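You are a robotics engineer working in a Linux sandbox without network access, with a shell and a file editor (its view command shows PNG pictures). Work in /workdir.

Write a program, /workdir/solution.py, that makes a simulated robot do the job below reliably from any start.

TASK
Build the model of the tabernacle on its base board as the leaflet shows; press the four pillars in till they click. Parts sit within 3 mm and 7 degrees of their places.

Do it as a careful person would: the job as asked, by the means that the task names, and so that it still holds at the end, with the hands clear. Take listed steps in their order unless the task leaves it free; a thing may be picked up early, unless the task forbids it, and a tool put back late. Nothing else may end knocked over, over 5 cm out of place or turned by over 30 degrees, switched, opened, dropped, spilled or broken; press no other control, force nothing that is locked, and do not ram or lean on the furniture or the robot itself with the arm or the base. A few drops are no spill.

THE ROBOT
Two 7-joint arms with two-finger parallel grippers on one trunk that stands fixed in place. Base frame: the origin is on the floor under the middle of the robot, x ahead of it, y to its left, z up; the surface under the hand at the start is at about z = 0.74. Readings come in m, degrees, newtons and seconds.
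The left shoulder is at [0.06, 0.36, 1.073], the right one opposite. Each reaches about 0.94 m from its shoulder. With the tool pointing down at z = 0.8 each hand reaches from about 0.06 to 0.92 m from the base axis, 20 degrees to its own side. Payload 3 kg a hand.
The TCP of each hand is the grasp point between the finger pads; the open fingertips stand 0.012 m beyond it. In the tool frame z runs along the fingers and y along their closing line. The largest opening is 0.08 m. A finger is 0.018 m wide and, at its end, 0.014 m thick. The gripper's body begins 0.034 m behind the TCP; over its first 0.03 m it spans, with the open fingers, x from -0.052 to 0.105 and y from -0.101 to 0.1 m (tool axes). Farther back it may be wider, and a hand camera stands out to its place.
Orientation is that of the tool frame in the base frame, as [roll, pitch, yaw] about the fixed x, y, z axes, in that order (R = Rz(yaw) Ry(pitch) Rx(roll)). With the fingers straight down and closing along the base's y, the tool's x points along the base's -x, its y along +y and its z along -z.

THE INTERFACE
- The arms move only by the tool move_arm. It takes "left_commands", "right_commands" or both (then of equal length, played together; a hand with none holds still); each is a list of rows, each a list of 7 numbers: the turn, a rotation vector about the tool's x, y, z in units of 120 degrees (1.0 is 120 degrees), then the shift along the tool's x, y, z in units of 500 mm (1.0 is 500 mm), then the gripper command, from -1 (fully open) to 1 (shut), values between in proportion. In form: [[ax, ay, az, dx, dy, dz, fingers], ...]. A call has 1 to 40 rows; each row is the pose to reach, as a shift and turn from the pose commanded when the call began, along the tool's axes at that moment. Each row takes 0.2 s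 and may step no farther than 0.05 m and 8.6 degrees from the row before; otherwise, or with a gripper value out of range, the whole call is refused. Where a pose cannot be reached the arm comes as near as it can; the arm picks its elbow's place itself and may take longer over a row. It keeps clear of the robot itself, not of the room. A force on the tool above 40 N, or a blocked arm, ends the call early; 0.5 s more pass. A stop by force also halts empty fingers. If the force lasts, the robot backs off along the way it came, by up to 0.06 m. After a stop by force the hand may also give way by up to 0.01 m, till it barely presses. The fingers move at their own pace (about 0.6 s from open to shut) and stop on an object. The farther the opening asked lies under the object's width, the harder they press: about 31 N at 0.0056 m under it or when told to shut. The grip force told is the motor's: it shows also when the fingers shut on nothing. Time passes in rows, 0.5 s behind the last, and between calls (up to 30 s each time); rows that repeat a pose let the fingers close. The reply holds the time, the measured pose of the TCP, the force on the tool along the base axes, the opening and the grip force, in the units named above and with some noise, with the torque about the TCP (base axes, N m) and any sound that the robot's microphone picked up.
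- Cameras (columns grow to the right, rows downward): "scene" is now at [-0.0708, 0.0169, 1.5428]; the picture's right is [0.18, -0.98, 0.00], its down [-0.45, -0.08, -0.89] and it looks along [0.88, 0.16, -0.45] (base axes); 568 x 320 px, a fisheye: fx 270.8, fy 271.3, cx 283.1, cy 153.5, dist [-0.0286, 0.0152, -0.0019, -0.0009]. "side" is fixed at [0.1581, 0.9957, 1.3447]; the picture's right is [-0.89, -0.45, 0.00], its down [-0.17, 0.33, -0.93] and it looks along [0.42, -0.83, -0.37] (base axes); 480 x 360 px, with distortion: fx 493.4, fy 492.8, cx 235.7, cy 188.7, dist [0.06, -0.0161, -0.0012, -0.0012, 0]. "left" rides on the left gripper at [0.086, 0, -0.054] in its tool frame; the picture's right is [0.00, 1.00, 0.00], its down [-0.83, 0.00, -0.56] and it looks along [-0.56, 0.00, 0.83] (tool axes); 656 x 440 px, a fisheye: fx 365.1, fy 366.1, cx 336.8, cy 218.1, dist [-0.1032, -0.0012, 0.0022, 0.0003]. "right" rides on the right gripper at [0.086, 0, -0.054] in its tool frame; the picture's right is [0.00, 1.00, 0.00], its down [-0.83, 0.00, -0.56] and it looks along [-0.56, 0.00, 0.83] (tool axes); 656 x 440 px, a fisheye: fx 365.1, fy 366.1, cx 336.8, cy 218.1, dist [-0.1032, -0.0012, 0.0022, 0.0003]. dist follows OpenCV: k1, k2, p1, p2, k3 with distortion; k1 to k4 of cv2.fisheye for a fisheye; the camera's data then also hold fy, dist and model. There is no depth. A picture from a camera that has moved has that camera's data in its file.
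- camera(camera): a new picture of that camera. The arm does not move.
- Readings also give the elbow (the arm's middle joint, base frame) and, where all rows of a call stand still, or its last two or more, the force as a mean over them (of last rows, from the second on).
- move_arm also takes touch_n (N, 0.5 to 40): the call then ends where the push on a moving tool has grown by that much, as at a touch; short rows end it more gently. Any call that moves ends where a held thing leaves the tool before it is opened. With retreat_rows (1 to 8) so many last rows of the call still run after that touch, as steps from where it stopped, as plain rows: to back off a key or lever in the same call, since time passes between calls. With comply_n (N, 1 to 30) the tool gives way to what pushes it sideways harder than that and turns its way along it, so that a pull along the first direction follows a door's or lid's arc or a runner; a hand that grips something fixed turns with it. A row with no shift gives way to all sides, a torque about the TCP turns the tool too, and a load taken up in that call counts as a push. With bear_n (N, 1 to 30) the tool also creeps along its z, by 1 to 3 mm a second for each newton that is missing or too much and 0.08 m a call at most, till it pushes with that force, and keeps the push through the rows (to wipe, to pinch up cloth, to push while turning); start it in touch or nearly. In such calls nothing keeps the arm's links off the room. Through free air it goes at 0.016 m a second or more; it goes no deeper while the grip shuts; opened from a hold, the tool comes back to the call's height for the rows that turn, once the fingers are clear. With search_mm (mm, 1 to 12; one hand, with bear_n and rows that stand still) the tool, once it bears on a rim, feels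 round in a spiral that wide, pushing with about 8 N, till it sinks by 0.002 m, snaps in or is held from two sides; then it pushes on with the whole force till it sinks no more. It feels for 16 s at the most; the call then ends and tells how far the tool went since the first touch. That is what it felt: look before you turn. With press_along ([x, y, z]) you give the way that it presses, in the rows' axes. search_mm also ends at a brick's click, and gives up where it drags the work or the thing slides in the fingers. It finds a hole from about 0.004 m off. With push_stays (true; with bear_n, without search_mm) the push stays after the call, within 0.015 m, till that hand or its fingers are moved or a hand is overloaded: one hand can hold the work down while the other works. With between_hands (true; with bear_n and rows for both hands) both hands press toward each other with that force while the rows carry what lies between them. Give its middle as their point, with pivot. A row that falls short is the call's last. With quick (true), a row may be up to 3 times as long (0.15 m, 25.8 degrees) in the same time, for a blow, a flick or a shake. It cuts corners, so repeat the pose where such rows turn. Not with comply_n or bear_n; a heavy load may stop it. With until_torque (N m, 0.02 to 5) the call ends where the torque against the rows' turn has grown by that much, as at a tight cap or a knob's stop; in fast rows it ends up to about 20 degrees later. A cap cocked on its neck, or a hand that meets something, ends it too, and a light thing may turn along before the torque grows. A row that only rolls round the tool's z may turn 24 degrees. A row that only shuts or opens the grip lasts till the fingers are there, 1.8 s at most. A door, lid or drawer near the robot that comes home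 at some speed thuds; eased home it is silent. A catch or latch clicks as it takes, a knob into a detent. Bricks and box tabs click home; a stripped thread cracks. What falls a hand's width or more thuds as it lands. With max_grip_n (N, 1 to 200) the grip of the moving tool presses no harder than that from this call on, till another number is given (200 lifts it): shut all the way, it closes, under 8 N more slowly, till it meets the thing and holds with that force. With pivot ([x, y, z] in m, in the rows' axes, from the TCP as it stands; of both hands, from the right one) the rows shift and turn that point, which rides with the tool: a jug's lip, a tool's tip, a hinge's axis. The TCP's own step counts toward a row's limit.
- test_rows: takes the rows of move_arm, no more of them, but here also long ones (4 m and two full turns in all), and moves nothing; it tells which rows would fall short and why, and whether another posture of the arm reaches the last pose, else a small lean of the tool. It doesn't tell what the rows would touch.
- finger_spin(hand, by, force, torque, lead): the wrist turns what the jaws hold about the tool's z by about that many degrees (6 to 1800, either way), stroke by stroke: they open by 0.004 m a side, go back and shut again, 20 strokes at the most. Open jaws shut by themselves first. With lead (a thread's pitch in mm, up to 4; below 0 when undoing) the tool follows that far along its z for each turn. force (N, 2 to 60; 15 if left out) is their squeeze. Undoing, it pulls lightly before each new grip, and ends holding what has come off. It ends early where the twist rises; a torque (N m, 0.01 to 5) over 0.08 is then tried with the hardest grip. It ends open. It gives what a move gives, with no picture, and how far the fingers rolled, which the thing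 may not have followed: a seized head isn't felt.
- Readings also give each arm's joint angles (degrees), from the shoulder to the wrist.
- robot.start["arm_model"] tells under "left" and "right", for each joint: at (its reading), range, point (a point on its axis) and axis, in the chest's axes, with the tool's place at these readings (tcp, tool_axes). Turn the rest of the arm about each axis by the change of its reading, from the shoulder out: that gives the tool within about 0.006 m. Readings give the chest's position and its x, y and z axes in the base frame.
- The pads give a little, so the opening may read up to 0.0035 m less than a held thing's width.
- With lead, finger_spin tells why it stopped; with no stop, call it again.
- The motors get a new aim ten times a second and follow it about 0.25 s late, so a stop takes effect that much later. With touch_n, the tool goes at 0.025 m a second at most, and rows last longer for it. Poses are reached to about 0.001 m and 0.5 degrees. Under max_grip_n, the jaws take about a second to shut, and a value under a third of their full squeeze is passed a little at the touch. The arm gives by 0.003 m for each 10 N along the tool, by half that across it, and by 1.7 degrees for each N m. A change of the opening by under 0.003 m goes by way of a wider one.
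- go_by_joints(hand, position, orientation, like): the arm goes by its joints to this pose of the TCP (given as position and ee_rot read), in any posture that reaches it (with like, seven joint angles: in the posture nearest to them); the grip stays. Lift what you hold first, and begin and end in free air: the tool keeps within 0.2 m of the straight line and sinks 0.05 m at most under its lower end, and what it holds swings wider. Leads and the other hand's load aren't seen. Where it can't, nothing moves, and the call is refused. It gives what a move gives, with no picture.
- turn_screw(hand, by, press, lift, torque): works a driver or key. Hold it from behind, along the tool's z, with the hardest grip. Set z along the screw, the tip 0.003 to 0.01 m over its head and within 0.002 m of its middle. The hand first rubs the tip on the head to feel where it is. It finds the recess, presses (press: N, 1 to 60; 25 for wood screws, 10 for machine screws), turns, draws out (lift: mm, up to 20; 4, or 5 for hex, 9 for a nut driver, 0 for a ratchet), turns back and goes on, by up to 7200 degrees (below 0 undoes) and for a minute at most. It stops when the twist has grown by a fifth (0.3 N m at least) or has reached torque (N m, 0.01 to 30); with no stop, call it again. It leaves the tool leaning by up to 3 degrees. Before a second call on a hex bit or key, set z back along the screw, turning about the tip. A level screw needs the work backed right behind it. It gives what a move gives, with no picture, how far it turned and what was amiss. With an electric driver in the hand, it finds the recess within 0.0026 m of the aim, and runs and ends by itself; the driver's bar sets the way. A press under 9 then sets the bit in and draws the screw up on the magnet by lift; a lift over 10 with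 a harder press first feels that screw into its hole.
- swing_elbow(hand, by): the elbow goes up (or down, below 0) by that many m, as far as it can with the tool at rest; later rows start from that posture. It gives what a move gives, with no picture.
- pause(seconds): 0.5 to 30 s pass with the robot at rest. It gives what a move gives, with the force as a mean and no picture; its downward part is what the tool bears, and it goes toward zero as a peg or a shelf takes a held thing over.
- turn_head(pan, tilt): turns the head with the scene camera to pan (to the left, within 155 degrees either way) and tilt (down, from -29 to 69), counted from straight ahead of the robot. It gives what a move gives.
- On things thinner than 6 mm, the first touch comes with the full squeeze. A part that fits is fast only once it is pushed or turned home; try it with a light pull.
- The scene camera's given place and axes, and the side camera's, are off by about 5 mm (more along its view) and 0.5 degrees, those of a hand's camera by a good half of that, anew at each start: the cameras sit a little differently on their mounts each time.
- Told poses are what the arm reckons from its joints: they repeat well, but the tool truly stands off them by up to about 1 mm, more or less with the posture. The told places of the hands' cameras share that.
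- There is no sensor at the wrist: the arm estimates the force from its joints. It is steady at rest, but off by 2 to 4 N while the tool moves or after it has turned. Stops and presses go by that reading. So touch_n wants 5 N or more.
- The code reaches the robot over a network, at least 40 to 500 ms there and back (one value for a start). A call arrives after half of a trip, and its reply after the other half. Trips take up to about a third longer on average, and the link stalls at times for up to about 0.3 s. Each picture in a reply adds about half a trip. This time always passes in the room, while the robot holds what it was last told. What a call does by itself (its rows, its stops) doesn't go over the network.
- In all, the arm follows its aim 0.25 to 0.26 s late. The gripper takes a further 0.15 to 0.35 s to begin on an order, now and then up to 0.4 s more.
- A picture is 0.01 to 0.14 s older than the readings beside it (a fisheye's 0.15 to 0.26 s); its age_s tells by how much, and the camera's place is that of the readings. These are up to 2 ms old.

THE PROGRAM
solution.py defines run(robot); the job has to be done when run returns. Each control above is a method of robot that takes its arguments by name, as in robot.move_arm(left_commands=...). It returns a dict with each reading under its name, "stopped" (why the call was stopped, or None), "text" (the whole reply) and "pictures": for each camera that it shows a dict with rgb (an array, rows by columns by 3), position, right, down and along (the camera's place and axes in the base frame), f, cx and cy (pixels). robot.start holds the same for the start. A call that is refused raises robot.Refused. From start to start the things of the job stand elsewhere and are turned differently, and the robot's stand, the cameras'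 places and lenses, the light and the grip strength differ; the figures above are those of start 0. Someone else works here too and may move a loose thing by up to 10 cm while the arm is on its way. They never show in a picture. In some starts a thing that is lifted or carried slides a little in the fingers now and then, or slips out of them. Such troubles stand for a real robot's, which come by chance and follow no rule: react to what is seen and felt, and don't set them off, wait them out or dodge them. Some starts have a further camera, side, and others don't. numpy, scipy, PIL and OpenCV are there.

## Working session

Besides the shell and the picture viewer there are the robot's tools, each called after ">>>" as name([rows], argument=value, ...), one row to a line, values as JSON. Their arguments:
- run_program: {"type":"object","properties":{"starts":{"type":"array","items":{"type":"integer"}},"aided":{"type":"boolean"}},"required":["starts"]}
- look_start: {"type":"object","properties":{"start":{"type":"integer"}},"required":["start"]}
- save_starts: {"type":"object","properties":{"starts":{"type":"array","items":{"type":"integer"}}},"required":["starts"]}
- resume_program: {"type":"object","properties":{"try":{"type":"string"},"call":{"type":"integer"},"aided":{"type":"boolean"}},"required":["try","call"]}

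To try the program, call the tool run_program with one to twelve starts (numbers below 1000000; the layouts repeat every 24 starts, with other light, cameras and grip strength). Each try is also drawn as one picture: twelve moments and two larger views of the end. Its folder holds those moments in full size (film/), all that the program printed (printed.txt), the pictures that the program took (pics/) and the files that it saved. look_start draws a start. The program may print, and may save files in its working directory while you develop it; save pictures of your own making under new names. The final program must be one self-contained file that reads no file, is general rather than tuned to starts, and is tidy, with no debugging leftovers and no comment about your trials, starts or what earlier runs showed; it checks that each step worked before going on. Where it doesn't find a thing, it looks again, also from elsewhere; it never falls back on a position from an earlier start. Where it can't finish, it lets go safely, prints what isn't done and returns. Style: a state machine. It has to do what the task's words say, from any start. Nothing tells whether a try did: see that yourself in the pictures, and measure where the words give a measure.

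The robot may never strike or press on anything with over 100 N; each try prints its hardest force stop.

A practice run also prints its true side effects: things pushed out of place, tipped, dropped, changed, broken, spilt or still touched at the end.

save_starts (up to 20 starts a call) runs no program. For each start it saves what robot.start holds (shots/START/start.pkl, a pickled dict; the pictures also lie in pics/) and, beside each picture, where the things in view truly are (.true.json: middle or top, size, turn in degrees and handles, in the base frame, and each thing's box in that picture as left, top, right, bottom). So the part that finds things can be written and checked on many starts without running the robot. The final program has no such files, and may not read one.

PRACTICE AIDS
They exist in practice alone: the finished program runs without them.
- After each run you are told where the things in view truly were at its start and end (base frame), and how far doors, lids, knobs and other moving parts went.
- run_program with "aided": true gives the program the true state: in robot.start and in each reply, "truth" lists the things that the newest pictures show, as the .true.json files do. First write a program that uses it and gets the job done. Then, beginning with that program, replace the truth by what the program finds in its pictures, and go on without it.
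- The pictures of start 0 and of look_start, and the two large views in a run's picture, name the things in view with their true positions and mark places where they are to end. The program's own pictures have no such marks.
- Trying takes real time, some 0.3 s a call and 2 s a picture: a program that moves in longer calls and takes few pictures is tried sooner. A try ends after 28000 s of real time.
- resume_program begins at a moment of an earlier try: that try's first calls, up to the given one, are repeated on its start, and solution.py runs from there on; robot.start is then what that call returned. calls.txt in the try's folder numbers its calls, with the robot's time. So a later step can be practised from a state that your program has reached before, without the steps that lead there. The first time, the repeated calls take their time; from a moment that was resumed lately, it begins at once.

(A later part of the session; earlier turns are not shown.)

```bash
cd /workdir; ls; ls src dev; wc -l src/*.py; cat src/a_geometry.py
```

```text
dev
mont.py
pics
runs
shots
solution.py
src
start0
tab.py
up.py
v
dev:
base.py
build.py
cal15.pkl
colstat.py
colstat2.py
colstat3.py
dry.py
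dry2.py
e1.py
e2.py
e3.py
e4.py
e5.py
e6.py
e7.py
e8.py
e9.py
ed.py
fitboard.py
fitleaf.py
fitpart.py
fitpil.py
handview.py
kin.py
lg.py
lib.py
maps.py
models0.py
mounts.pkl
p1.py
p2.py
p3.py
p4.py
p5.py
pics.py
scene0.pkl
scene1.pkl
scene10.pkl
scene11.pkl
scene12.pkl
scene13.pkl
scene14.pkl
scene15.pkl
scene16.pkl
scene17.pkl
scene18.pkl
scene19.pkl
scene2.pkl
scene20.pkl
scene21.pkl
scene22.pkl
scene23.pkl
scene3.pkl
scene4.pkl
scene5.pkl
scene6.pkl
scene7.pkl
scene8.pkl
scene9.pkl
sheet.py
sheet2.py
show.py
t1.py
t10.py
t11.py
t12.py
t13.py
t14.py
t15.py
t16.py
t17.py
t18.py
t19.py
t2.py
t20.py
t21.py
t22.py
t23.py
t24.py
t25.py
t25b.py
t26.py
t27.py
t3.py
t4.py
t5.py
t6.py
t7.py
t8.py
t9.py
truth.py
wrap.py
x1.py
x10.py
x11.py
x2.py
x3.py
x4.py
x5.py
x5b.py
x6.py
x7.py
x8.py
x9.py

src:
a_geometry.py
b_kit.py
c_edges.py
d_silhouettes.py
e_scene.py
f_arm.py
g_planner.py
h_builder.py
   282 src/a_geometry.py
   247 src/b_kit.py
   267 src/c_edges.py
   149 src/d_silhouettes.py
   172 src/e_scene.py
   170 src/f_arm.py
   342 src/g_planner.py
   404 src/h_builder.py
  2033 total
"""Builds the tabernacle model on its base board with two arms and their hand cameras.

Lengths are in m and angles in degrees, but the kit is described in mm. A pose is a 4 x 4 matrix.
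"""
import contextlib
import enum
import functools
import itertools
import re

import cv2
import numpy as np
from scipy.spatial.transform import Rotation

MM = 0.001
UP = np.array([0.0, 0.0, 1.0])


# ---------------------------------------------------------------- poses

def shift(x=0.0, y=0.0, z=0.0):
    pose = np.eye(4)
    pose[:3, 3] = x, y, z
    return pose


def turn(axis, degrees):
    c, s = np.cos(np.radians(degrees)), np.sin(np.radians(degrees))
    i, j = {'x': (1, 2), 'y': (2, 0), 'z': (0, 1)}[axis]
    pose = np.eye(4)
    pose[i, i], pose[i, j], pose[j, i], pose[j, j] = c, -s, s, c
    return pose


def upright(x, y, z, yaw):
    return shift(x, y, z) @ turn('z', yaw)


def nudge(six):
    """The pose made by a shift and a rotation vector in degrees."""
    pose = shift(*six[:3])
    pose[:3, :3] = cv2.Rodrigues(np.radians(np.asarray(six[3:], float)))[0]
    return pose


def six_of(pose):
    return np.r_[pose[:3, 3], Rotation.from_matrix(pose[:3, :3]).as_rotvec(degrees=True)]


def inverse(pose):
    back = np.eye(4)
    back[:3, :3] = pose[:3, :3].T
    back[:3, 3] = -pose[:3, :3].T @ pose[:3, 3]
    return back


def apply(pose, points):
    return np.asarray(points, float) @ pose[:3, :3].T + pose[:3, 3]


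def unit(vectors):
    return vectors / (np.linalg.norm(vectors, axis=-1, keepdims=True) + 1e-12)


def yaw_of(pose):
    return np.degrees(np.arctan2(pose[1, 0] - pose[0, 1], pose[0, 0] + pose[1, 1]))


def lean_of(pose):
    return np.degrees(np.arccos(np.clip(pose[2, 2], -1, 1)))


def apart(a, b):
    """Distance and angle between two poses."""
    six = six_of(inverse(a) @ b)
    return np.linalg.norm(six[:3]), np.linalg.norm(six[3:])


# ---------------------------------------------------------------- solids

COLOURS = {
    'unknown': (120, 120, 120), 'table': (85, 99, 114), 'wood': (176, 154, 110), 'recess': (132, 115, 83),
    'silver': (175, 174, 165), 'hole': (48, 45, 39), 'gold': (160, 124, 34), 'bronze': (135, 77, 37),
    'flame': (215, 92, 33), 'water': (70, 137, 182), 'bread': (196, 178, 132), 'grey': (112, 108, 97),
    'coal': (60, 46, 39), 'red': (165, 58, 58), 'purple': (98, 70, 130), 'paper': (195, 191, 177),
    'hidden': (120, 120, 120)}
PAINT = {name: index for index, name in enumerate(COLOURS)}


class Solid:
    """A convex body between two rings of corners, given in mm; its side edges may be those of a round surface."""

    def __init__(self, lower, upper, paint, rounded=False):
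        lower, upper = np.asarray(lower, float) * MM, np.asarray(upper, float) * MM
        self.lower, self.upper, self.paint, self.rounded = lower, upper, PAINT[paint], rounded
        self.corners = np.r_[lower, upper]
        self.centre = self.corners.mean(0)
        self.radius = np.linalg.norm(self.corners - self.centre, axis=1).max()
        sides = np.cross(np.roll(upper, -1, 0) - lower, upper - np.roll(lower, -1, 0))
        caps = [np.cross(ring - ring.mean(0), np.roll(ring, -1, 0) - ring.mean(0)).sum(0) for ring in (lower, upper)]
        normals, anchors = unit(np.r_[sides, caps]), np.r_[lower, lower[:1], upper[:1]]
        self.normals = normals * np.sign(np.sum(normals * (anchors - self.centre), 1))[:, None]
        self.offsets = np.sum(self.normals * anchors, 1)

    def at(self, pose):
        return Solid(apply(pose, self.lower) / MM, apply(pose, self.upper) / MM, list(PAINT)[self.paint], self.rounded)

    def edges(self):
        """Each edge as its two ends, the normals of its two faces and whether it is only a facet's border."""
        count = len(self.lower)
        for i in range(count):
            j = (i + 1) % count
            yield self.lower[i], self.lower[j], self.normals[i], self.normals[count], False
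            yield self.upper[i], self.upper[j], self.normals[i], self.normals[count + 1], False
            yield self.lower[j], self.upper[j], self.normals[i], self.normals[j], self.rounded


def rectangle(x, y, long, wide, z):
    return [(x + a * long / 2, y + b * wide / 2, z) for a, b in ((-1, -1), (1, -1), (1, 1), (-1, 1))]


def circle(x, y, radius, z, count):
    return [(x + radius * np.cos(a), y + radius * np.sin(a), z) for a in np.arange(count) * 2 * np.pi / count]


def block(x, y, long, wide, z0, z1, paint):
    return [Solid(rectangle(x, y, long, wide, z0), rectangle(x, y, long, wide, z1), paint)]


def lathe(x, y, profile, paint, count=24):
    """A round body from its profile, a list of (radius, height)."""
    rings = [circle(x, y, radius, z, count) for radius, z in profile]
    return [Solid(a, b, paint, True) for a, b in zip(rings, rings[1:]) if a[0][2] != b[0][2]]


def rod(a, b, radius, paint):
    a, b = np.array(a, float), np.array(b, float)
    across = np.linalg.svd((b - a)[None])[2][1:]
    ring = np.array(circle(0, 0, radius, 0, 10))[:, :2] @ across
    return [Solid(a + ring, b + ring, paint, True)]


def fence(x, y, outer, bottom, top, z0, z1, paint):
    """Four walls round a pocket; outer, bottom and top are the (length, width) of the outside and of the pocket."""
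    rings = [rectangle(x, y, *size, z) for size, z in ((outer, z0), (bottom, z0), (outer, z1), (top, z1))]
    a, b, c, d = rings
    return [Solid([a[k - 1], a[k], b[k], b[k - 1]], [c[k - 1], c[k], d[k], d[k - 1]], paint) for k in range(4)]


def hoop(inner, outer, z0, z1, paint, count=32):
    a, b, c, d = (circle(0, 0, radius, z, count) for z in (z0, z1) for radius in (outer, inner))
    return [Solid([a[k - 1], a[k], b[k], b[k - 1]], [c[k - 1], c[k], d[k], d[k - 1]], paint) for k in range(count)]


def patch(x, y, long, wide, z, paint):
    """The mouth of a pocket, drawn on the face that it is cut into."""
    return block(x, y, long, wide, z - 0.02, z + 0.02, paint)


def spot(x, y, radius, z, paint):
    return lathe(x, y, [(radius, z - 0.02), (radius, z + 0.02)], paint)


class Shape:
    """A rigid body made of solids, with at least so many sample points along each of their edges."""

    def __init__(self, solids, spacing=1.5 * MM, least=1):
        self.solids = solids
        self.centres = np.array([solid.centre for solid in solids])
        self.radii = np.array([solid.radius for solid in solids])
        self.corners = np.concatenate([solid.corners for solid in solids])
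        self.low, self.high = self.corners.min(0), self.corners.max(0)
        self.centre = (self.low + self.high) / 2
        self.radius = np.linalg.norm(self.corners - self.centre, axis=1).max()
        rows = []
        for solid in solids:
            for number, (a, b, left, right, facet) in enumerate(solid.edges()):
                length = np.linalg.norm(b - a)
                if length < 0.3 * MM or (number % 3 == 0 and self.is_flat(solid)):
                    continue
                count = max(1 if solid.rounded else least, round(length / spacing))
                for part in (np.arange(count) + 0.5) / count:
                    rows.append(np.r_[a + part * (b - a), (b - a) / length, left, right, facet, min(1.0, length / spacing)])
        rows = np.array(rows)
        self.points, self.tangents, self.left, self.right = (rows[:, k:k + 3] for k in (0, 3, 6, 9))
        self.facet, self.share = rows[:, 12] > 0, rows[:, 13]

    @staticmethod
    def is_flat(solid):
        return np.linalg.norm(solid.upper[0] - solid.lower[0]) < 0.1 * MM


class Body:
    """A shape at a pose."""

    def __init__(self, shape, pose):
        self.shape, self.pose = shape, pose

    @property
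    def centre(self):
        return apply(self.pose, self.shape.centre)


def cast(eye, rays, bodies):
    """What each ray from the eye meets first: its distance, paint, face normal and the body's index (or -1)."""
    depth, paint = np.full(len(rays), np.inf), np.zeros(len(rays), int)
    normal, owner = np.zeros((len(rays), 3)), np.full(len(rays), -1)
    for number, body in enumerate(bodies):
        shape, start = body.shape, apply(inverse(body.pose), eye)
        own = rays @ body.pose[:3, :3]
        sight = shape.centre - start
        near = np.flatnonzero(sight @ sight - np.maximum(own @ sight, 0) ** 2 < shape.radius ** 2)
        if not len(near):
            continue
        sights = shape.centres - start
        close = np.sum(sights ** 2, 1) - np.maximum(own[near] @ sights.T, 0) ** 2 < shape.radii ** 2
        for index in np.flatnonzero(close.any(0)):
            solid, some = shape.solids[index], near[close[:, index]]
            slope = own[some] @ solid.normals.T
            reach = (solid.offsets - solid.normals @ start) / np.where(slope == 0, 1e-12, slope)
            entries = np.where(slope < 0, reach, -np.inf)
            enter, leave = entries.max(1), np.where(slope >= 0, reach, np.inf).min(1)
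            hit = (enter < leave) & (enter > 0) & (enter < depth[some])
            some = some[hit]
            depth[some], paint[some], owner[some] = enter[hit], solid.paint, number
            normal[some] = solid.normals[entries[hit].argmax(1)] @ body.pose[:3, :3].T
    return depth, paint, normal, owner


# ---------------------------------------------------------------- clearance

class Boxes:
    """Boxes as the poses of their middles and their half sizes."""

    def __init__(self, frames, halves):
        self.frames, self.halves = frames, halves

    @staticmethod
    def of(rows):
        """From rows of (x, y, long, wide, z0, z1) in mm."""
        rows = np.array(rows, float).reshape(-1, 6) * MM
        frames = np.array([shift(x, y, (z0 + z1) / 2) for x, y, _, _, z0, z1 in rows]).reshape(-1, 4, 4)
        return Boxes(frames, np.c_[rows[:, 2:4], rows[:, 5] - rows[:, 4]] / 2)

    def __add__(self, other):
        return Boxes(np.r_[self.frames, other.frames], np.r_[self.halves, other.halves])

    def at(self, pose):
        return Boxes(pose @ self.frames, self.halves)

    def columns(self):
        """Upright boxes that enclose these and all that lies under them."""
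        frames, halves = [], []
        for frame, half in zip(self.frames, self.halves):
            longest = np.argmax(np.linalg.norm(frame[:2, :3], axis=0) * half)
            level = turn('z', np.degrees(np.arctan2(frame[1, longest], frame[0, longest])))
            frames.append(shift(*frame[:3, 3] - 0.1 * UP) @ level)
            halves.append(np.abs(level[:3, :3].T @ frame[:3, :3]) @ half + 0.1 * UP)
        return Boxes(np.array(frames), np.array(halves))

    def clearance(self, poses, other, enough=0.03):
        """For each of the poses given to these boxes, at least how far they stay from the other boxes."""
        frames = (np.reshape(poses, (-1, 1, 4, 4)) @ self.frames).reshape(-1, 4, 4)
        halves = np.tile(self.halves, (len(frames) // len(self.halves), 1))
        spans = [np.einsum('nij,nj->ni', np.abs(f[:, :3, :3]), h) for f, h in ((frames, halves), (other.frames, other.halves))]
        gaps = np.abs(frames[:, None, :3, 3] - other.frames[:, :3, 3]) - spans[0][:, None] - spans[1]
        i, j = np.nonzero((gaps < enough).all(2))
        back = frames[i, :3, :3].transpose(0, 2, 1)
        turned = back @ other.frames[j, :3, :3]
        offset = back @ (other.frames[j, :3, 3:] - frames[i, :3, 3:])
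        theirs = turned.transpose(0, 2, 1)
        ours = np.broadcast_to(np.eye(3), theirs.shape)
        axes = np.concatenate([ours, theirs, unit(np.cross(ours[:, :, None], theirs[:, None])).reshape(-1, 9, 3)], 1)
        spaces = np.abs(axes @ offset) - np.abs(axes) @ halves[i, :, None] - np.abs(axes @ turned) @ other.halves[j, :, None]
        least = np.full(len(frames) // len(self.halves), enough)
        np.minimum.at(least, i // len(self.halves), spaces.max((1, 2)))
        return least

    def distance(self, points):
        """From each point to the nearest box."""
        local = np.einsum('...mi,mij->...mj', points[..., None, :] - self.frames[:, :3, 3], self.frames[:, :3, :3])
        return np.linalg.norm(np.maximum(np.abs(local) - self.halves, 0), axis=-1).min(-1)
```

```bash
cd /workdir; cat src/b_kit.py
```

```text
# ---------------------------------------------------------------- the kit

SIGNS = (-1, 1)
CORNERS = tuple(itertools.product(SIGNS, SIGNS))
BOARD_TOP, RECESS_FLOOR, SLOT_TOP, BAR, PIN_TIP = 19, 15, 30, 64, 91.5
SOCKETS = [(u, 46 * v) for u in (-82, 58) for v in SIGNS]
SLOTS = [(-126, 46 * v, 55.7, 12.6) for v in SIGNS] + [(-12, 46 * v, 107.7, 12.6) for v in SIGNS] + [(-164, 0, 12.6, 75.4)]
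RACK_PITCH, RACK_FLOOR = 35, 5


class Kind:
    """A sort of thing.

    It has a look (solids), boxes that enclose it (x, y, long, wide, z0, z1), grips (the point between the pads, the
    direction of the closing line, the width there) and the number of ways it can be turned about z and be the same.
    """

    def __init__(self, name, solids, boxes, grips=(), rough=(), turns=2, spacing=1.2, least=1):
        self.name, self.shape, self.grips, self.turns = name, Shape(solids, spacing * MM, least), grips, turns
        self.boxes, self.rough = Boxes.of(boxes), rough
        self.round = turns > 4
        self.height = self.shape.high[2]

    def yaws(self, step):
        """Turns about z that differ in how they look."""
        return np.arange(0, 360 / self.turns, step)


def squarely(z, along_x, along_y):
    return [((0, 0, z), 0, along_x), ((0, 0, z), 90, along_y)]


def anywhere(z, width, step=15):
    return [((0, 0, z), direction, width) for direction in range(0, 180, step)]


def askew(z):
    return [(roll, z) for roll in (-20, -10, 0, 10, 20)]


def horns(offset, z0, z1, paint):
    return [s for a, b in CORNERS for s in lathe(a * offset, b * offset, [(1.7, z0), (0.5, z1)], paint, 10)]


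def make_board():
    solids = block(0, 0, 364, 150, 3, BOARD_TOP, 'wood') + spot(97.4, 0, 10.2, BOARD_TOP, 'recess')
    for recess in ((-126, 0, 19.5, 31.5), (-52, 0, 15.3, 15.3), (4.2, 20, 30.2, 17.5), (4, -20, 23.3, 15.3),
                   (149.8, 0, 42.4, 42.4)):
        solids += patch(*recess, BOARD_TOP, 'recess')
    for u, v, long, wide in SLOTS:
        inner = np.array([long - 7, wide - 7])
        solids += block(u, v, long, wide, BOARD_TOP, SLOT_TOP - 1.5, 'hidden') + patch(u, v, *inner, SLOT_TOP - 1.5, 'hole')
        solids += fence(u, v, (long, wide), inner, inner + 3, SLOT_TOP - 1.5, SLOT_TOP, 'silver')
    for u, v in SOCKETS:
        solids += block(u, v, 17.8, 17.8, BOARD_TOP, SLOT_TOP - 0.5, 'recess') + patch(u, v, 17.8, 17.8, SLOT_TOP - 0.5, 'silver')
    boxes = [(0, 0, 364, 150, 0, BOARD_TOP)] + [(*slot, 0, SLOT_TOP) for slot in SLOTS]
    boxes += [(u, v, 18, 18, 0, SLOT_TOP) for u, v in SOCKETS]
    grips = [((u, 46 * v, 28), 90, 12.6) for u in (-31, -12, 30) for v in SIGNS]
    return Kind('base board', solids, boxes, grips, turns=1, spacing=3)


def make_rack():
    """The rack is too wide to hold; its grip puts the open fingers before its front end, to push it."""
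    gaps = [(k * RACK_PITCH, 5.7 if k < 2 else 3.9) for k in range(-3, 4)]
    stops = [-121] + [x + side * gap / 2 for x, gap in gaps for side in SIGNS] + [121]
    solids = block(0, 0, 242, 90, 0, RACK_FLOOR, 'grey')
    for a, b in zip(stops[::2], stops[1::2]):
        solids += block((a + b) / 2, 0, b - a, 90, RACK_FLOOR, 13, 'grey')
    for x, gap in gaps:
        solids += block(x, 0, gap, 89.9, RACK_FLOOR, 12.9, 'hole')
    return Kind('panel rack', solids, [(0, 0, 242, 90, 0, 13)], [((-134, 0, 11), 90, 36)], turns=1, spacing=4)


def make_holder():
    solids = block(0, 0, 76, 76, 0, 19.5, 'grey')
    for a, b in CORNERS:
        solids += spot(21 * a, 21 * b, 7.6, 19.5, 'hole')
    return Kind('pillar holder', solids, [(0, 0, 76, 76, 0, 19.5)], turns=4, spacing=3)


def make_leaflet():
    """The leaflet stands on its foot and leans back."""
    lean = turn('y', 24.3)
    sheet = Solid(*(apply(lean, rectangle(0.5, 0, 1, 422, z)) for z in (0, 350)), 'unknown')
    kind = Kind('leaflet', [sheet], [(110, 0, 110, 424, 0, 115)], turns=1, spacing=50)
    kind.boxes += Boxes.of([(30, 0, 60, 424, 0, 355)]).at(lean)
    return kind


def make_altar():
    solids = block(0, 0, 40, 40, 0, 21.8, 'bronze') + fence(0, 0, (40, 40), (29.6, 29.6), (29.6, 29.6), 21.8, 29, 'bronze')
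    boxes = [(0, 0, 40, 40, 0, 29)] + [(17.8 * a, 17.8 * b, 3.6, 3.6, 29, 34) for a, b in CORNERS]
    return Kind('bronze altar', solids + horns(17.8, 29, 33.5, 'bronze'), boxes, squarely(17, 40, 40), askew(22), turns=4)


def make_foot():
    solids = lathe(0, 0, [(9, 0), (9, 12.9), (6.6, 17), (7, 19.2), (2.9, 19.2), (2.9, 24.3), (1.9, 25.5)], 'bronze')
    return Kind('laver foot', solids, [(0, 0, 17, 17, 0, 19), (0, 0, 6, 6, 19, 26)], anywhere(12, 18), askew(13), turns=24)


def make_lampstand():
    solids = block(0, 0, 22, 14, 0, 14, 'gold') + lathe(0, 0, [(3.5, 14), (1.6, 19), (1.6, 44.7)], 'gold', 12)
    for k in range(-3, 4):
        solids += lathe(6 * k, 0, [(2.1, 44.7), (2.1, 48.5)], 'gold', 12)
    for k in (1, 2, 3):
        arc = [(6 * k * np.cos(a), 0, 39 - 6 * k * np.sin(a)) for a in np.linspace(0, np.pi, 2 * k + 3)]
        path = [(6 * k, 0, 44.7)] + arc + [(-6 * k, 0, 44.7)]
        for a, b in zip(path, path[1:]):
            solids += rod(a, b, 1.4, 'gold')
    return Kind('lampstand', solids, [(0, 0, 22, 14, 0, 14), (0, 0, 40, 4.2, 14, 49)], [((0, 0, 36), 90, 4)], [(0, 40)])


def make_showbread():
    solids = block(0, 0, 28, 16, 0, 5.7, 'gold') + block(0, 0, 30, 18, 15.4, 22.2, 'gold')
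    for a, b in CORNERS:
        solids += block(11.5 * a, 5.5 * b, 3.8, 3.8, 5.7, 15.4, 'gold')
    for a in SIGNS:
        solids += lathe(7 * a, 0, [(5.4, 22.2), (5.4, 30.3)], 'bread')
    boxes = [(0, 0, 30, 18, 0, 22.2), (0, 0, 25, 11, 22, 31)]
    return Kind('showbread table', solids, boxes, squarely(15, 30, 18) + [((0, 0, 22), 90, 18)], [(0, 21)])


def make_incense():
    solids = block(0, 0, 14, 14, 0, 26.6, 'gold') + block(0, 0, 16, 16, 26.6, 30.1, 'gold') + horns(6, 30.1, 34.5, 'gold')
    return Kind('incense altar', solids, [(0, 0, 16, 16, 0, 35)], squarely(22, 16, 16), [(0, 26)], turns=4)


def make_ark():
    solids = block(0, 0, 18, 30, 0, 11.6, 'gold') + fence(0, 0, (18, 30), (13, 24.2), (13, 24.2), 11.6, 25, 'gold')
    for a in SIGNS:
        solids += rod((10.2 * a, -27, 8.1), (10.2 * a, 27, 8.1), 1.3, 'gold')
    boxes = [(0, 0, 18, 30, 0, 25)] + [(10.2 * a, 0, 2.6, 54, 6.8, 9.4) for a in SIGNS]
    return Kind('ark', solids, boxes, squarely(17, 18, 30), askew(21))


def make_grate():
    solids = block(0, 0, 28, 28, 0, 5.1, 'coal') + lathe(0, 0, [(8.1, 5.1), (8.1, 19.1), (0.6, 27.7)], 'flame')
    return Kind('fire grate', solids, [(0, 0, 28, 28, 0, 5.1), (0, 0, 15, 15, 5, 28)], anywhere(15, 16.2), askew(16), turns=4)


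def make_basin():
    solids = lathe(0, 0, [(7.8, 0), (13.1, 4.2), (16.1, 8.7), (16.1, 16)], 'bronze', 32)
    solids += hoop(14.6, 16.1, 16, 17.6, 'bronze') + spot(0, 0, 14.6, 16, 'water')
    return Kind('laver basin', solids, [(0, 0, 32, 20, 0, 17.6), (0, 0, 20, 32, 0, 17.6)], anywhere(10, 32.2), askew(14), turns=24)


def make_lid():
    solids = block(0, 0, 10.7, 22.4, 0, 6.7, 'gold') + block(0, 0, 18, 30, 6.7, 9.7, 'gold')
    for b in SIGNS:
        solids += lathe(0, 10.3 * b, [(3.7, 9.7), (2.5, 19.4), (1.8, 21), (1, 24)], 'gold', 12)
    for a, b in CORNERS:
        tip = [(x, y, 25.2 + (4.5 - b * y) / 4) for x, y, _ in rectangle(4.6 * a, 4.5 * b, 2.2, 6.9, 0)]
        solids.append(Solid(rectangle(4.6 * a, 9.4 * b, 2.2, 6.9, 9.7), tip, 'gold'))
    return Kind('ark lid', solids, [(0, 0, 18, 30, 0, 9.7), (0, 0, 11.4, 28, 9.7, 26)], [((0, 0, 17), 0, 11.4)], [(0, 11), (0, 19)])


def make_pillar():
    profile = [(2.6, 0), (3.9, 1.9), (3.9, 9.8), (6, 9.8), (6, 73), (7.4, 78), (7.4, 79.5), (2.6, 79.5), (2.6, 88), (0.9, 91.5)]
    boxes = [(0, 0, 12, 12, 0, 73), (0, 0, 14, 14, 73, 80), (0, 0, 5, 5, 80, 92)]
    return Kind('pillar', lathe(0, 0, profile, 'gold'), boxes, anywhere(64, 14), turns=24, spacing=1.5)


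def make_wall(name, length):
    solids = block(0, 0, length - 8, 5, 0, 10, 'gold') + block(0, 0, length, 4.6, 10, 75.6, 'gold')
    return Kind(name, solids, [(0, 0, length, 4.5, 0, 76)], [((0, 0, z), 90, 4.5) for z in (56, 62)], spacing=2, least=10)


def make_curtain(name, paint):
    solids = block(0, 0, 70, 2.9, 0, 64, paint) + block(0, 0, 112, 14, 64, 70.5, paint)
    for a in SIGNS:
        solids += spot(46 * a, 0, 3.2, 70.5, 'hole')
    return Kind(name, solids, [(0, 0, 70, 2.9, 0, 64), (0, 0, 112, 14, 64, 70.5)], [((0, 0, 63), 90, 14)], spacing=2, least=6)


BOARD, RACK, HOLDER, LEAFLET = make_board(), make_rack(), make_holder(), make_leaflet()
ALTAR, FOOT, LAMPSTAND, SHOWBREAD = make_altar(), make_foot(), make_lampstand(), make_showbread()
INCENSE, ARK, GRATE, BASIN, LID, PILLAR = make_incense(), make_ark(), make_grate(), make_basin(), make_lid(), make_pillar()
SHORT_WALL, LONG_WALL, END_WALL = make_wall('short wall', 56), make_wall('long wall', 108), make_wall('end wall', 76)
SCREEN, VEIL = make_curtain('red screen', 'red'), make_curtain('purple veil', 'purple')
FURNITURE = (ALTAR, FOOT, LAMPSTAND, SHOWBREAD, INCENSE, ARK, GRATE, BASIN, LID)
CURTAINS = (SCREEN, VEIL)
PANELS = (SHORT_WALL, LONG_WALL, END_WALL) + CURTAINS
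RACK_LOAD = (SHORT_WALL, LONG_WALL, END_WALL, SHORT_WALL, LONG_WALL, VEIL, SCREEN)


def spot_on(x, y, z, yaw=0):
    return upright(x * MM, y * MM, z * MM, yaw)


RACK_SPOTS = [spot_on(k * RACK_PITCH, 0, RACK_FLOOR, 90) for k in range(-3, 4)]
HOLDER_SPOTS = [spot_on(21 * a, 21 * b, 2) for a, b in CORNERS]


class Seat:
    """A place for a part: the leaflet's step, what goes there, on which kind of host, where on it and how deep it goes in."""

    def __init__(self, step, kind, host, spot, depth):
        self.step, self.kind, self.host, self.spot, self.depth = step, kind, host, spot, depth * MM


def leaflet_seats():
    """The seats in the leaflet's order; within a step the far and the low parts come first."""
    recesses = ((ALTAR, 149.8, 0), (FOOT, 97.4, 0), (SHOWBREAD, 4.2, 20), (INCENSE, -52, 0), (ARK, -126, 0), (LAMPSTAND, 4, -20))
    seats = [Seat(2, kind, BOARD, spot_on(u, v, RECESS_FLOOR), 4) for kind, u, v in recesses]
    seats += [Seat(3, GRATE, ALTAR, spot_on(0, 0, 21.8), 7.2), Seat(3, BASIN, FOOT, spot_on(0, 0, 19.2), 6.3),
              Seat(3, LID, ARK, spot_on(0, 0, 18.3), 6.7)]
    seats += [Seat(4, PILLAR, BOARD, spot_on(u, v, 18.3), 11) for u, v in sorted(SOCKETS, key=lambda place: -place[1])]
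    seats += [Seat(5, kind, BOARD, spot_on(u, v, 20, yaw), 10) for kind, u, v, yaw in (
        (SHORT_WALL, -126, 46, 0), (LONG_WALL, -12, 46, 0), (END_WALL, -164, 0, 90), (SHORT_WALL, -126, -46, 0),
        (LONG_WALL, -12, -46, 0))]
    return seats + [Seat(6, kind, BOARD, spot_on(u, 0, 33.8, 90), 12) for kind, u in ((SCREEN, 58), (VEIL, -82))]


def loaded(kind, loads):
    """The shape of a kind with things at its spots."""
    solids = [solid.at(spot) for load, spot in loads for solid in load.shape.solids]
    return Shape(kind.shape.solids + solids, 1.0)


# ---------------------------------------------------------------- the hand

PAD_POINT, FINGERTIP, WIDEST = 7 * MM, 12 * MM, 80 * MM
CAMERA_AT, CAMERA_SLANT = np.array([86, 0, -54]) * MM, 34
DOWN = turn('y', 180)
HAND = Boxes.of([(0, 0, 48, 202, -50, -34), (0, 0, 64, 206, -150, -50), (-39, 0, 26, 36, -82, -42), (92, 0, 42, 44, -90, -44),
                 (60, 0, 60, 44, -110, -80), (0, 0, 92, 92, -290, -150)])
PAD_EDGES = np.array([point for side in SIGNS for k in np.linspace(-5, 5, 12)
                      for point in ((9, side * 49.35, 2 + k), (k, side * 49.4, -4.75))]) * MM
PAD_ALONG, PAD_OUTWARD = np.tile([(0, 0, 1), (1, 0, 0)], (24, 1)), np.sign(PAD_EDGES) * (0, 1, 0)


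def finger_boxes(gap):
    return Boxes.of([(0, side * (gap / MM + inner + outer) / 2, wide, outer - inner, z0, z1) for side in SIGNS
                     for wide, inner, outer, z0, z1 in ((18, 0, 14.5, -8, 12), (19, 3, 20, -15, -8), (21, 6, 26.5, -34, -15))])


@functools.lru_cache(maxsize=None)
def hand_shape(gap):
    """What the hand hides from its camera at an opening in mm."""
    solids = block(0, 0, 41, 208, -100, -34, 'hidden')
    for side in SIGNS:
        rings = [rectangle(0, side * (gap / 2 + (inner + outer) / 2), wide, outer - inner, z) for z, wide, inner, outer in (
            (12.5, 18.5, -0.3, 15), (-8, 18.5, -0.3, 17), (-8.5, 18.5, 4, 17), (-22, 22, 8, 27.5), (-34, 22, 8, 27.5))]
        solids += [Solid(a, b, 'hidden') for a, b in zip(rings, rings[1:])]
    return Shape(solids, 1.0)
```

```bash
cd /workdir; cat src/h_builder.py
```

```text
# ---------------------------------------------------------------- the state machine

FIRM = spread_of((0.8, 0.5, 0.5), (0.6, 1.5, 1.0))
SLIPPED = spread_of((5, 0.6, 5), (1.0, 10, 2.0))
FEELING_ROUND = [(0, 0), (0, 0)] + [(r * np.cos(a), r * np.sin(a)) for r in (0.9, 1.7) for a in np.radians([0, 180, 90, 270])]


def viewpoint(point, distance, elevation, yaw, roll=0):
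    """The tool's pose at which its camera looks at the point from that far, that steeply and that way."""
    tool = turn('z', yaw) @ turn('y', elevation - 90 + CAMERA_SLANT) @ turn('x', roll) @ DOWN
    sight = apply(tool @ turn('y', -CAMERA_SLANT), UP)
    return shift(*point - distance * sight - apply(tool, CAMERA_AT)) @ tool


class State(enum.Enum):
    SURVEY = 'survey'
    CALIBRATE = 'calibrate'
    INVENTORY = 'inventory'
    CHOOSE = 'choose'
    SEARCH = 'search'
    APPROACH = 'approach'
    GRASP = 'grasp'
    SLIDE = 'slide'
    CARRY = 'carry'
    ALIGN = 'align'
    INSERT = 'insert'
    PRESS = 'press'
    RELEASE = 'release'
    CHECK = 'check'
    RECOVER = 'recover'
    SECURE = 'secure'
    INSPECT = 'inspect'
    FINISH = 'finish'


class Builder:
    """Each state is a method that does its step, checks it and returns the next state."""

    def __init__(self, robot):
        self.arms = self.right, self.left = Arm(robot, 'right'), Arm(robot, 'left')
        self.scene, self.seats, self.views = Scene(), leaflet_seats(), []
        self.planner = Planner(self.scene, self.arms)
        self.preparations = {4: BOARD, 5: RACK}
        self.move = self.held = self.taken = self.sought = None
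        self.attempts = self.setbacks = self.heard = 0

    def run(self):
        state = State.SURVEY
        while state is not State.FINISH and self.setbacks < 25:
            try:
                state = getattr(self, state.value)()
            except Dropped:
                state = self.setback(f'the {self.move.thing.kind.name} left the hand', State.RECOVER)
            except Blocked as reason:
                state = self.setback(f'a move ended early: {reason}', State.RECOVER)
        self.finish()

    def setback(self, what, state):
        print(what)
        self.setbacks += 1
        return state

    # ---- getting about

    def travel(self, arm, target, load=None):
        """Takes an arm to a pose by a clear way, with the other arm at rest; says whether there is such a way."""
        way = plan_way(arm, target, self.scene.obstacles(), load)
        if way is None:
            return False
        other = self.left if arm is self.right else self.right
        if target is not arm.rest and apart(other.pose, other.rest)[0] > 0.02 and not self.travel(other, other.rest):
            return False
        for pose, joints in way:
            if max(np.divide(apart(arm.pose, pose), (2 * MM, 1))) > 1:
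                arm.swing(pose, joints)
        return True

    def look_from(self, arm, tools):
        """A view from the first of the poses that the arm can safely reach, as a list; empty if there is none."""
        hand, obstacles = HAND + finger_boxes(WIDEST), self.scene.obstacles()
        for tool in tools:
            if hand.clearance(tool, obstacles)[0] > 0.012 and self.travel(arm, tool):
                return [arm.look()]
        return []

    def look_down(self, arm, x, y):
        return self.look_from(arm, [viewpoint(np.array([x - back, y, TABLE_TOP]), 0.3, 90, 180) for back in (0, 0.03, 0.06, 0.1)])

    def look_ahead(self, arm, x, y):
        return self.look_from(arm, [viewpoint(np.array([x, y, TABLE_TOP]), 0.33, 65, 0)])

    def hover(self, tool, load=None):
        """The pose over this one from which the hand and its load can leave or arrive sideways."""
        boxes = finger_boxes(self.move.opening) + load if load else Boxes.of([(0, 0, 18, self.move.opening / MM, 0, 12)])
        tools = np.array([shift(z=rise) @ tool for rise in np.arange(0.015, 0.2, 0.005)])
        return tools[np.argmax(boxes.clearance(tools, self.scene.obstacles()) > 0.012)]

    # ---- getting to know the scene

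    def survey(self):
        """Looks over the table and finds it, the board and the leaflet."""
        scene = self.scene
        self.views = self.look_ahead(self.left, 0.64, 0.08) + self.look_ahead(self.right, 0.64, -0.15)
        self.views += self.look_ahead(self.right, 0.64, -0.36)
        if not scene.find_table(self.views):
            return self.setback('the table is not found', State.FINISH)
        (front, right), left = scene.low, scene.high[1]
        for arm, x, y in ((self.right, 0.27, right + 0.19), (self.right, 0.15, right + 0.43), (self.left, 0.29, left - 0.06),
                          (self.left, 0.13, left - 0.08)):
            self.views += self.look_down(arm, front + x, y)
        if not (scene.find_table(self.views) and scene.find_stand(self.views, BOARD) and scene.find_leaflet(self.views)):
            return self.setback('the board or the leaflet is not found', State.SURVEY)
        return State.CALIBRATE

    def calibrate(self):
        """Finds how each camera sits on its hand, from views of the board from many sides."""
        board = self.scene.one(BOARD)
        for arm, aside, doubt, angles in (
                (self.right, -0.02, spread_of((8, 8, 2), (0.1, 0.1, 2)),
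                 ((85, 150, 0), (56, 80, 0), (35, 0, 0), (56, 0, 25), (56, 0, -25), (75, 0, 0), (56, -80, 0))),
                (self.left, 0.1, spread_of((2, 2, 1), (0.1, 0.1, 0.2)),
                 ((85, 150, 0), (50, 60, 0), (35, 0, 0), (56, 0, -25), (75, 0, 0), (56, -80, 0)))):
            point = board.pose[:3, 3] + (-0.015, aside, BOARD_TOP * MM)
            views = [view for view in self.views if view.side == arm.side and np.linalg.norm(view.eye - point) < 0.4]
            for angle in angles:
                views += self.look_from(arm, [viewpoint(point + (-back, 0, 0), distance, *angle)
                                              for back in (0, 0.04, 0.08) for distance in (0.18, 0.2, 0.22, 0.25)])
            mount, pose, quality = calibrate(views, board.body, doubt, [self.scene.table])
            if quality < 0.65:
                return self.setback(f'the {arm.side} camera does not see the board as expected', State.SURVEY)
            arm.mount, board.pose = mount, pose
            for view in self.views:
                view.pose = view.told @ mount if view.side == arm.side else view.pose
        return State.INVENTORY

    def inventory(self):
        """Finds the rack, the holder and the small parts."""
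        scene = self.scene
        scene.find_table(self.views)
        scene.find_leaflet(self.views)
        if not all(scene.find_stand(self.views, kind) for kind in (RACK, HOLDER)):
            return self.setback('the rack or the holder is not found', State.SURVEY)
        scene.things += [Thing(kind, None) for kind in FURNITURE if not scene.all(kind)]
        scene.find_furniture(self.views)
        scene.unknown = Boxes.of([])
        for thing in scene.present():
            thing.home = thing.pose
        return State.CHOOSE

    def search(self):
        """Looks for a thing that is not where it was thought to be: round that place, and then all over the table."""
        scene, (thing, near) = self.scene, self.sought
        if thing.kind not in LOADS:
            thing.pose = None
        scene.unknown = Boxes.of([(*near[:2] / MM, 260, 260, 0, scene.top / MM + 100 * thing.kind.height / 0.08)])
        (front, right), left, views = scene.low, scene.high[1], []
        for x, y in (near[:2], (front + 0.1, right + 0.2), (front + 0.1, left - 0.4), (front + 0.1, left - 0.15)):
            arm = self.left if y > 0 else self.right
            views += self.look_down(arm, x, np.clip(y, right + 0.14, left)) + self.look_ahead(arm, x, np.clip(y, right + 0.14, left))
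            if thing.kind in LOADS:
                before = thing.pose
                if views and scene.find_stand(views, thing.kind):
                    thing.home = thing.pose @ inverse(before) @ thing.home
                    break
            elif views and thing.kind in FURNITURE:
                scene.find_furniture(views)
                if thing.pose is not None:
                    break
        else:
            return self.setback(f'the {thing.kind.name} is not found', State.FINISH)
        scene.unknown = Boxes.of([])
        return State.CHOOSE

    def seek(self, thing, near):
        self.sought = thing, near
        return State.SEARCH

    # ---- one move of one thing

    def open_seats(self):
        return [seat for seat in self.seats if all(thing.seat is not seat for thing in self.scene.things)]

    def choose(self):
        """Picks the next move."""
        scene, seats = self.scene, self.open_seats()
        for thing in scene.things:
            if thing.pose is None:
                return self.seek(thing, scene.one(BOARD).pose[:3, 3])
        self.move, self.attempts = None, 0
        if not seats:
            self.move = self.planner.push_home()
            return State.APPROACH if self.move else State.INSPECT
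        if seats[0].step in self.preparations:
            self.move = self.planner.draw_near(self.preparations[seats[0].step])
        if not self.move:
            self.preparations.pop(seats[0].step, None)
            moves = (self.planner.next_move(seat) for seat in seats if seat.step == seats[0].step)
            self.move = next(filter(None, moves), None)
        return State.APPROACH if self.move else self.setback(f'no way is found to fit the {seats[0].kind.name}', State.FINISH)

    def approach(self):
        """Goes over the thing and sees that it is still there."""
        arm, thing = self.move.arm, self.move.thing
        if not self.travel(arm, self.hover(thing.pose @ self.move.grip)):
            raise Blocked('no clear way to the thing')
        arm.open(self.move.opening)
        before = thing.pose
        if not self.scene.confirm([arm.look()], thing):
            return self.setback(f'the {thing.kind.name} is not where it was', self.seek(thing.root, before[:3, 3]))
        distance, angle = apart(before, thing.pose)
        self.move.shift = (self.move.goal.pose - before)[:3, 3]
        return State.CHOOSE if distance > 5 * MM or angle > 10 else State.GRASP

    def grasp(self):
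        """Lowers the open fingers round the thing, centres them by a close view and shuts them."""
        move, arm, thing = self.move, self.move.arm, self.move.thing
        tool = thing.pose @ move.grip
        arm.move(shift(z=arm.pose[2, 3] - tool[2, 3]) @ tool)
        arm.move(tool, 0.05)
        if not self.scene.confirm([arm.look()], thing, 2.5):
            arm.move(self.hover(tool))
            return self.setback(f'the {thing.kind.name} is not between the fingers', self.seek(thing.root, tool[:3, 3]))
        arm.move(thing.pose @ move.grip, 0.02, np.zeros(3))
        if thing.kind is not RACK and not arm.shut(move.width if move.goal.seat else 0, move.width):
            arm.open(move.opening)
            arm.move(self.hover(tool))
            return self.setback(f'the grip on the {thing.kind.name} is not as it should be', State.CHOOSE)
        if move.slides:
            return State.SLIDE
        self.held = self.taken = inverse(move.grip)
        thing.pose = thing.host = thing.seat = None
        return State.CARRY

    def slide(self):
        """Slides a stand over the table, lets go of it and sees where it has come to."""
        move, arm, stand = self.move, self.move.arm, self.move.thing.root
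        start = arm.pose
        try:
            arm.move(shift(*move.shift) @ start, 0.03)
        finally:
            self.scene.move(stand, shift(*(arm.pose - start)[:2, 3]) @ stand.pose)
        if stand is move.thing and stand.kind is RACK:
            arm.move(shift(*-0.005 * unit(move.shift)) @ arm.pose)
        arm.open(move.width + RELEASE)
        arm.move(self.hover(arm.pose))
        if not self.scene.confirm([arm.look()], stand, 7):
            return self.seek(stand, stand.pose[:3, 3])
        self.preparations = {step: kind for step, kind in self.preparations.items()
                             if kind is not stand.kind or step > min([seat.step for seat in self.open_seats()], default=9)}
        return State.CHOOSE

    def load(self):
        return self.move.thing.kind.boxes.at(self.held)

    def aim(self, above=0.0, aside=(0, 0)):
        """The tool's pose that has the held thing so high over its goal and so many mm beside it."""
        return shift(*np.multiply(aside, MM), above) @ self.move.goal.pose @ inverse(self.held)

    def height(self):
        return (self.move.arm.pose @ self.held - self.move.goal.pose)[2, 3]

    def lead_point(self):
        """The point of the held thing that meets its seat first, in the tool's frame."""
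        return apply(self.held, (0, 0, BAR * MM if self.move.thing.kind in CURTAINS else 0))

    def sight_load(self, view):
        """Finds how the thing lies in the hand, and where its goal's host is."""
        host, body = self.move.goal.host, Body(self.move.thing.kind.shape, view.tool @ self.held)
        if host and not self.scene.confirm([view], host, 2.5, [body]):
            return False
        others, body = self.scene.bodies(), Body(body.shape, view.tool @ self.taken)
        fit = Fit([view], body, others, FIRM, 1.8, view.tool)
        if fit.quality < 0.7:
            slipped = Fit([view], body, others, SLIPPED, 6, view.tool)
            if slipped.quality > fit.quality + 0.12:
                fit, self.taken = slipped, inverse(view.tool) @ slipped.pose
        self.held = inverse(view.tool) @ fit.pose
        return fit.quality > 0.25

    def carry(self):
        """Lifts the thing and brings it over its goal."""
        arm = self.move.arm
        arm.move(self.hover(arm.pose, self.load()), 0.06)
        if not self.travel(arm, self.hover(self.aim(), self.load()), self.load()):
            raise Blocked('no clear way to the goal')
        if not self.move.goal.seat:
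            return State.INSERT
        self.sight_load(arm.look())
        return State.ALIGN

    def align(self):
        """Lowers the thing to just over its goal and sets it true there by sight."""
        arm, above = self.move.arm, 3 * MM + self.move.goal.seat.depth
        for _ in range(3):
            arm.move(self.aim(max(above, self.height())), 0.05)
            arm.move(self.aim(above), 0.05)
            self.sight_load(arm.look())
            distance, angle = apart(arm.pose @ self.held, shift(z=above) @ self.move.goal.pose)
            if distance < 2.2 * MM and angle < 2:
                break
        return State.INSERT

    def insert(self):
        """Feels the thing down, and checks by its depth that it has gone in."""
        move, arm, seat = self.move, self.move.arm, self.move.goal.seat
        depth, aside = seat.depth if seat else 0.0, FEELING_ROUND[self.attempts % len(FEELING_ROUND)]
        arm.move(self.aim(depth + (2.5 if seat else 7) * MM, aside), 0.03, self.lead_point() if seat else None)
        self.heard = len(arm.sounds)
        hung = seat and move.thing.kind in CURTAINS
        arm.feel(shift(z=(depth - 2 * MM if hung else -4 * MM) - self.height()) @ arm.pose)
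        height = self.height()
        if move.thing.kind is PILLAR and height < depth - 2.2 * MM:
            return State.PRESS
        if not seat or height < (depth - 0.8 * MM if hung else 0.45 * depth):
            return State.RELEASE
        self.attempts += 1
        if self.attempts >= len(FEELING_ROUND):
            raise Blocked(f'the {move.thing.kind.name} does not go in')
        arm.move(shift(z=max(3 * MM, depth + 3 * MM - height)) @ arm.pose, 0.02)
        return State.ALIGN

    def press(self):
        """Presses a pillar home till it clicks."""
        arm = self.move.arm
        home = shift(z=-10 * MM) @ arm.pose
        for force in (12, 18, 26):
            if 'snap' in arm.sounds[self.heard:]:
                break
            arm.feel(home, force)
        if 'snap' in arm.sounds[self.heard:]:
            return State.RELEASE
        self.attempts += 1
        arm.move(self.aim(self.move.goal.seat.depth + 3 * MM), 0.02)
        return self.setback('the pillar has not clicked', State.ALIGN)

    def release(self):
        move, arm, thing = self.move, self.move.arm, self.move.thing
        arm.open(move.width + RELEASE)
        thing.pose, thing.host, self.held = move.goal.pose, move.goal.host, None
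        arm.move(self.hover(arm.pose), 0.05)
        return State.CHECK

    def check(self):
        """Sees that the thing has stayed where it was put."""
        move, thing = self.move, self.move.thing
        if not self.scene.confirm([move.arm.look()], thing, 2.5 if move.goal.seat else 5):
            return self.setback(f'the {thing.kind.name} is not where it was put', self.seek(thing, thing.pose[:3, 3]))
        distance, angle = apart(thing.pose, move.goal.pose)
        if not move.goal.seat:
            thing.detours += 1
        elif distance < 2.5 * MM and angle < 5:
            thing.seat, thing.pose = move.goal.seat, move.goal.pose
        else:
            return self.setback(f'the {thing.kind.name} does not sit right', State.CHOOSE)
        return State.CHOOSE

    def recover(self):
        arm, thing = self.move.arm, self.move.thing
        if arm.width:
            return State.FINISH
        near = arm.pose[:3, 3]
        arm.step(shift(z=0.06) @ arm.pose)
        arm.open(WIDEST)
        self.held = None
        return self.seek(thing if thing.pose is None else thing.root, near)

    def poke(self, point, force):
        """Presses straight down on a point with one shut fingertip; tells what is heard meanwhile."""
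        arm, tool = self.planner.fingertip_over(point + 4 * MM * UP)
        if not arm or not self.travel(arm, shift(z=0.02) @ tool):
            raise Blocked('no clear way to press')
        arm.open(0.0)
        arm.move(tool, 0.05, np.zeros(3))
        start, heard = arm.pose, len(arm.sounds)
        arm.step(shift(z=-10 * MM) @ start, 0.008, touch_n=force)
        arm.move(shift(z=0.02) @ start, 0.03)
        return arm.sounds[heard:]

    def secure(self):
        """Presses each pillar by its pin, since one was heard to come loose."""
        for pillar in self.scene.all(PILLAR):
            for _ in range(3 if pillar.seat else 0):
                if self.poke(apply(pillar.pose, (0, 0, PIN_TIP * MM)), 6)[-1:] != ['pop']:
                    break
        for arm in self.arms:
            arm.sounds.clear()
        return State.INSPECT

    def inspect(self):
        if any('pop' in arm.sounds for arm in self.arms):
            return State.SECURE
        return State.FINISH

    def finish(self):
        for arm in self.arms:
            self.travel(arm, arm.rest)
        if self.open_seats():
            print('not done:', ', '.join(seat.kind.name for seat in self.open_seats()))


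def run(robot):
    Builder(robot).run()
```

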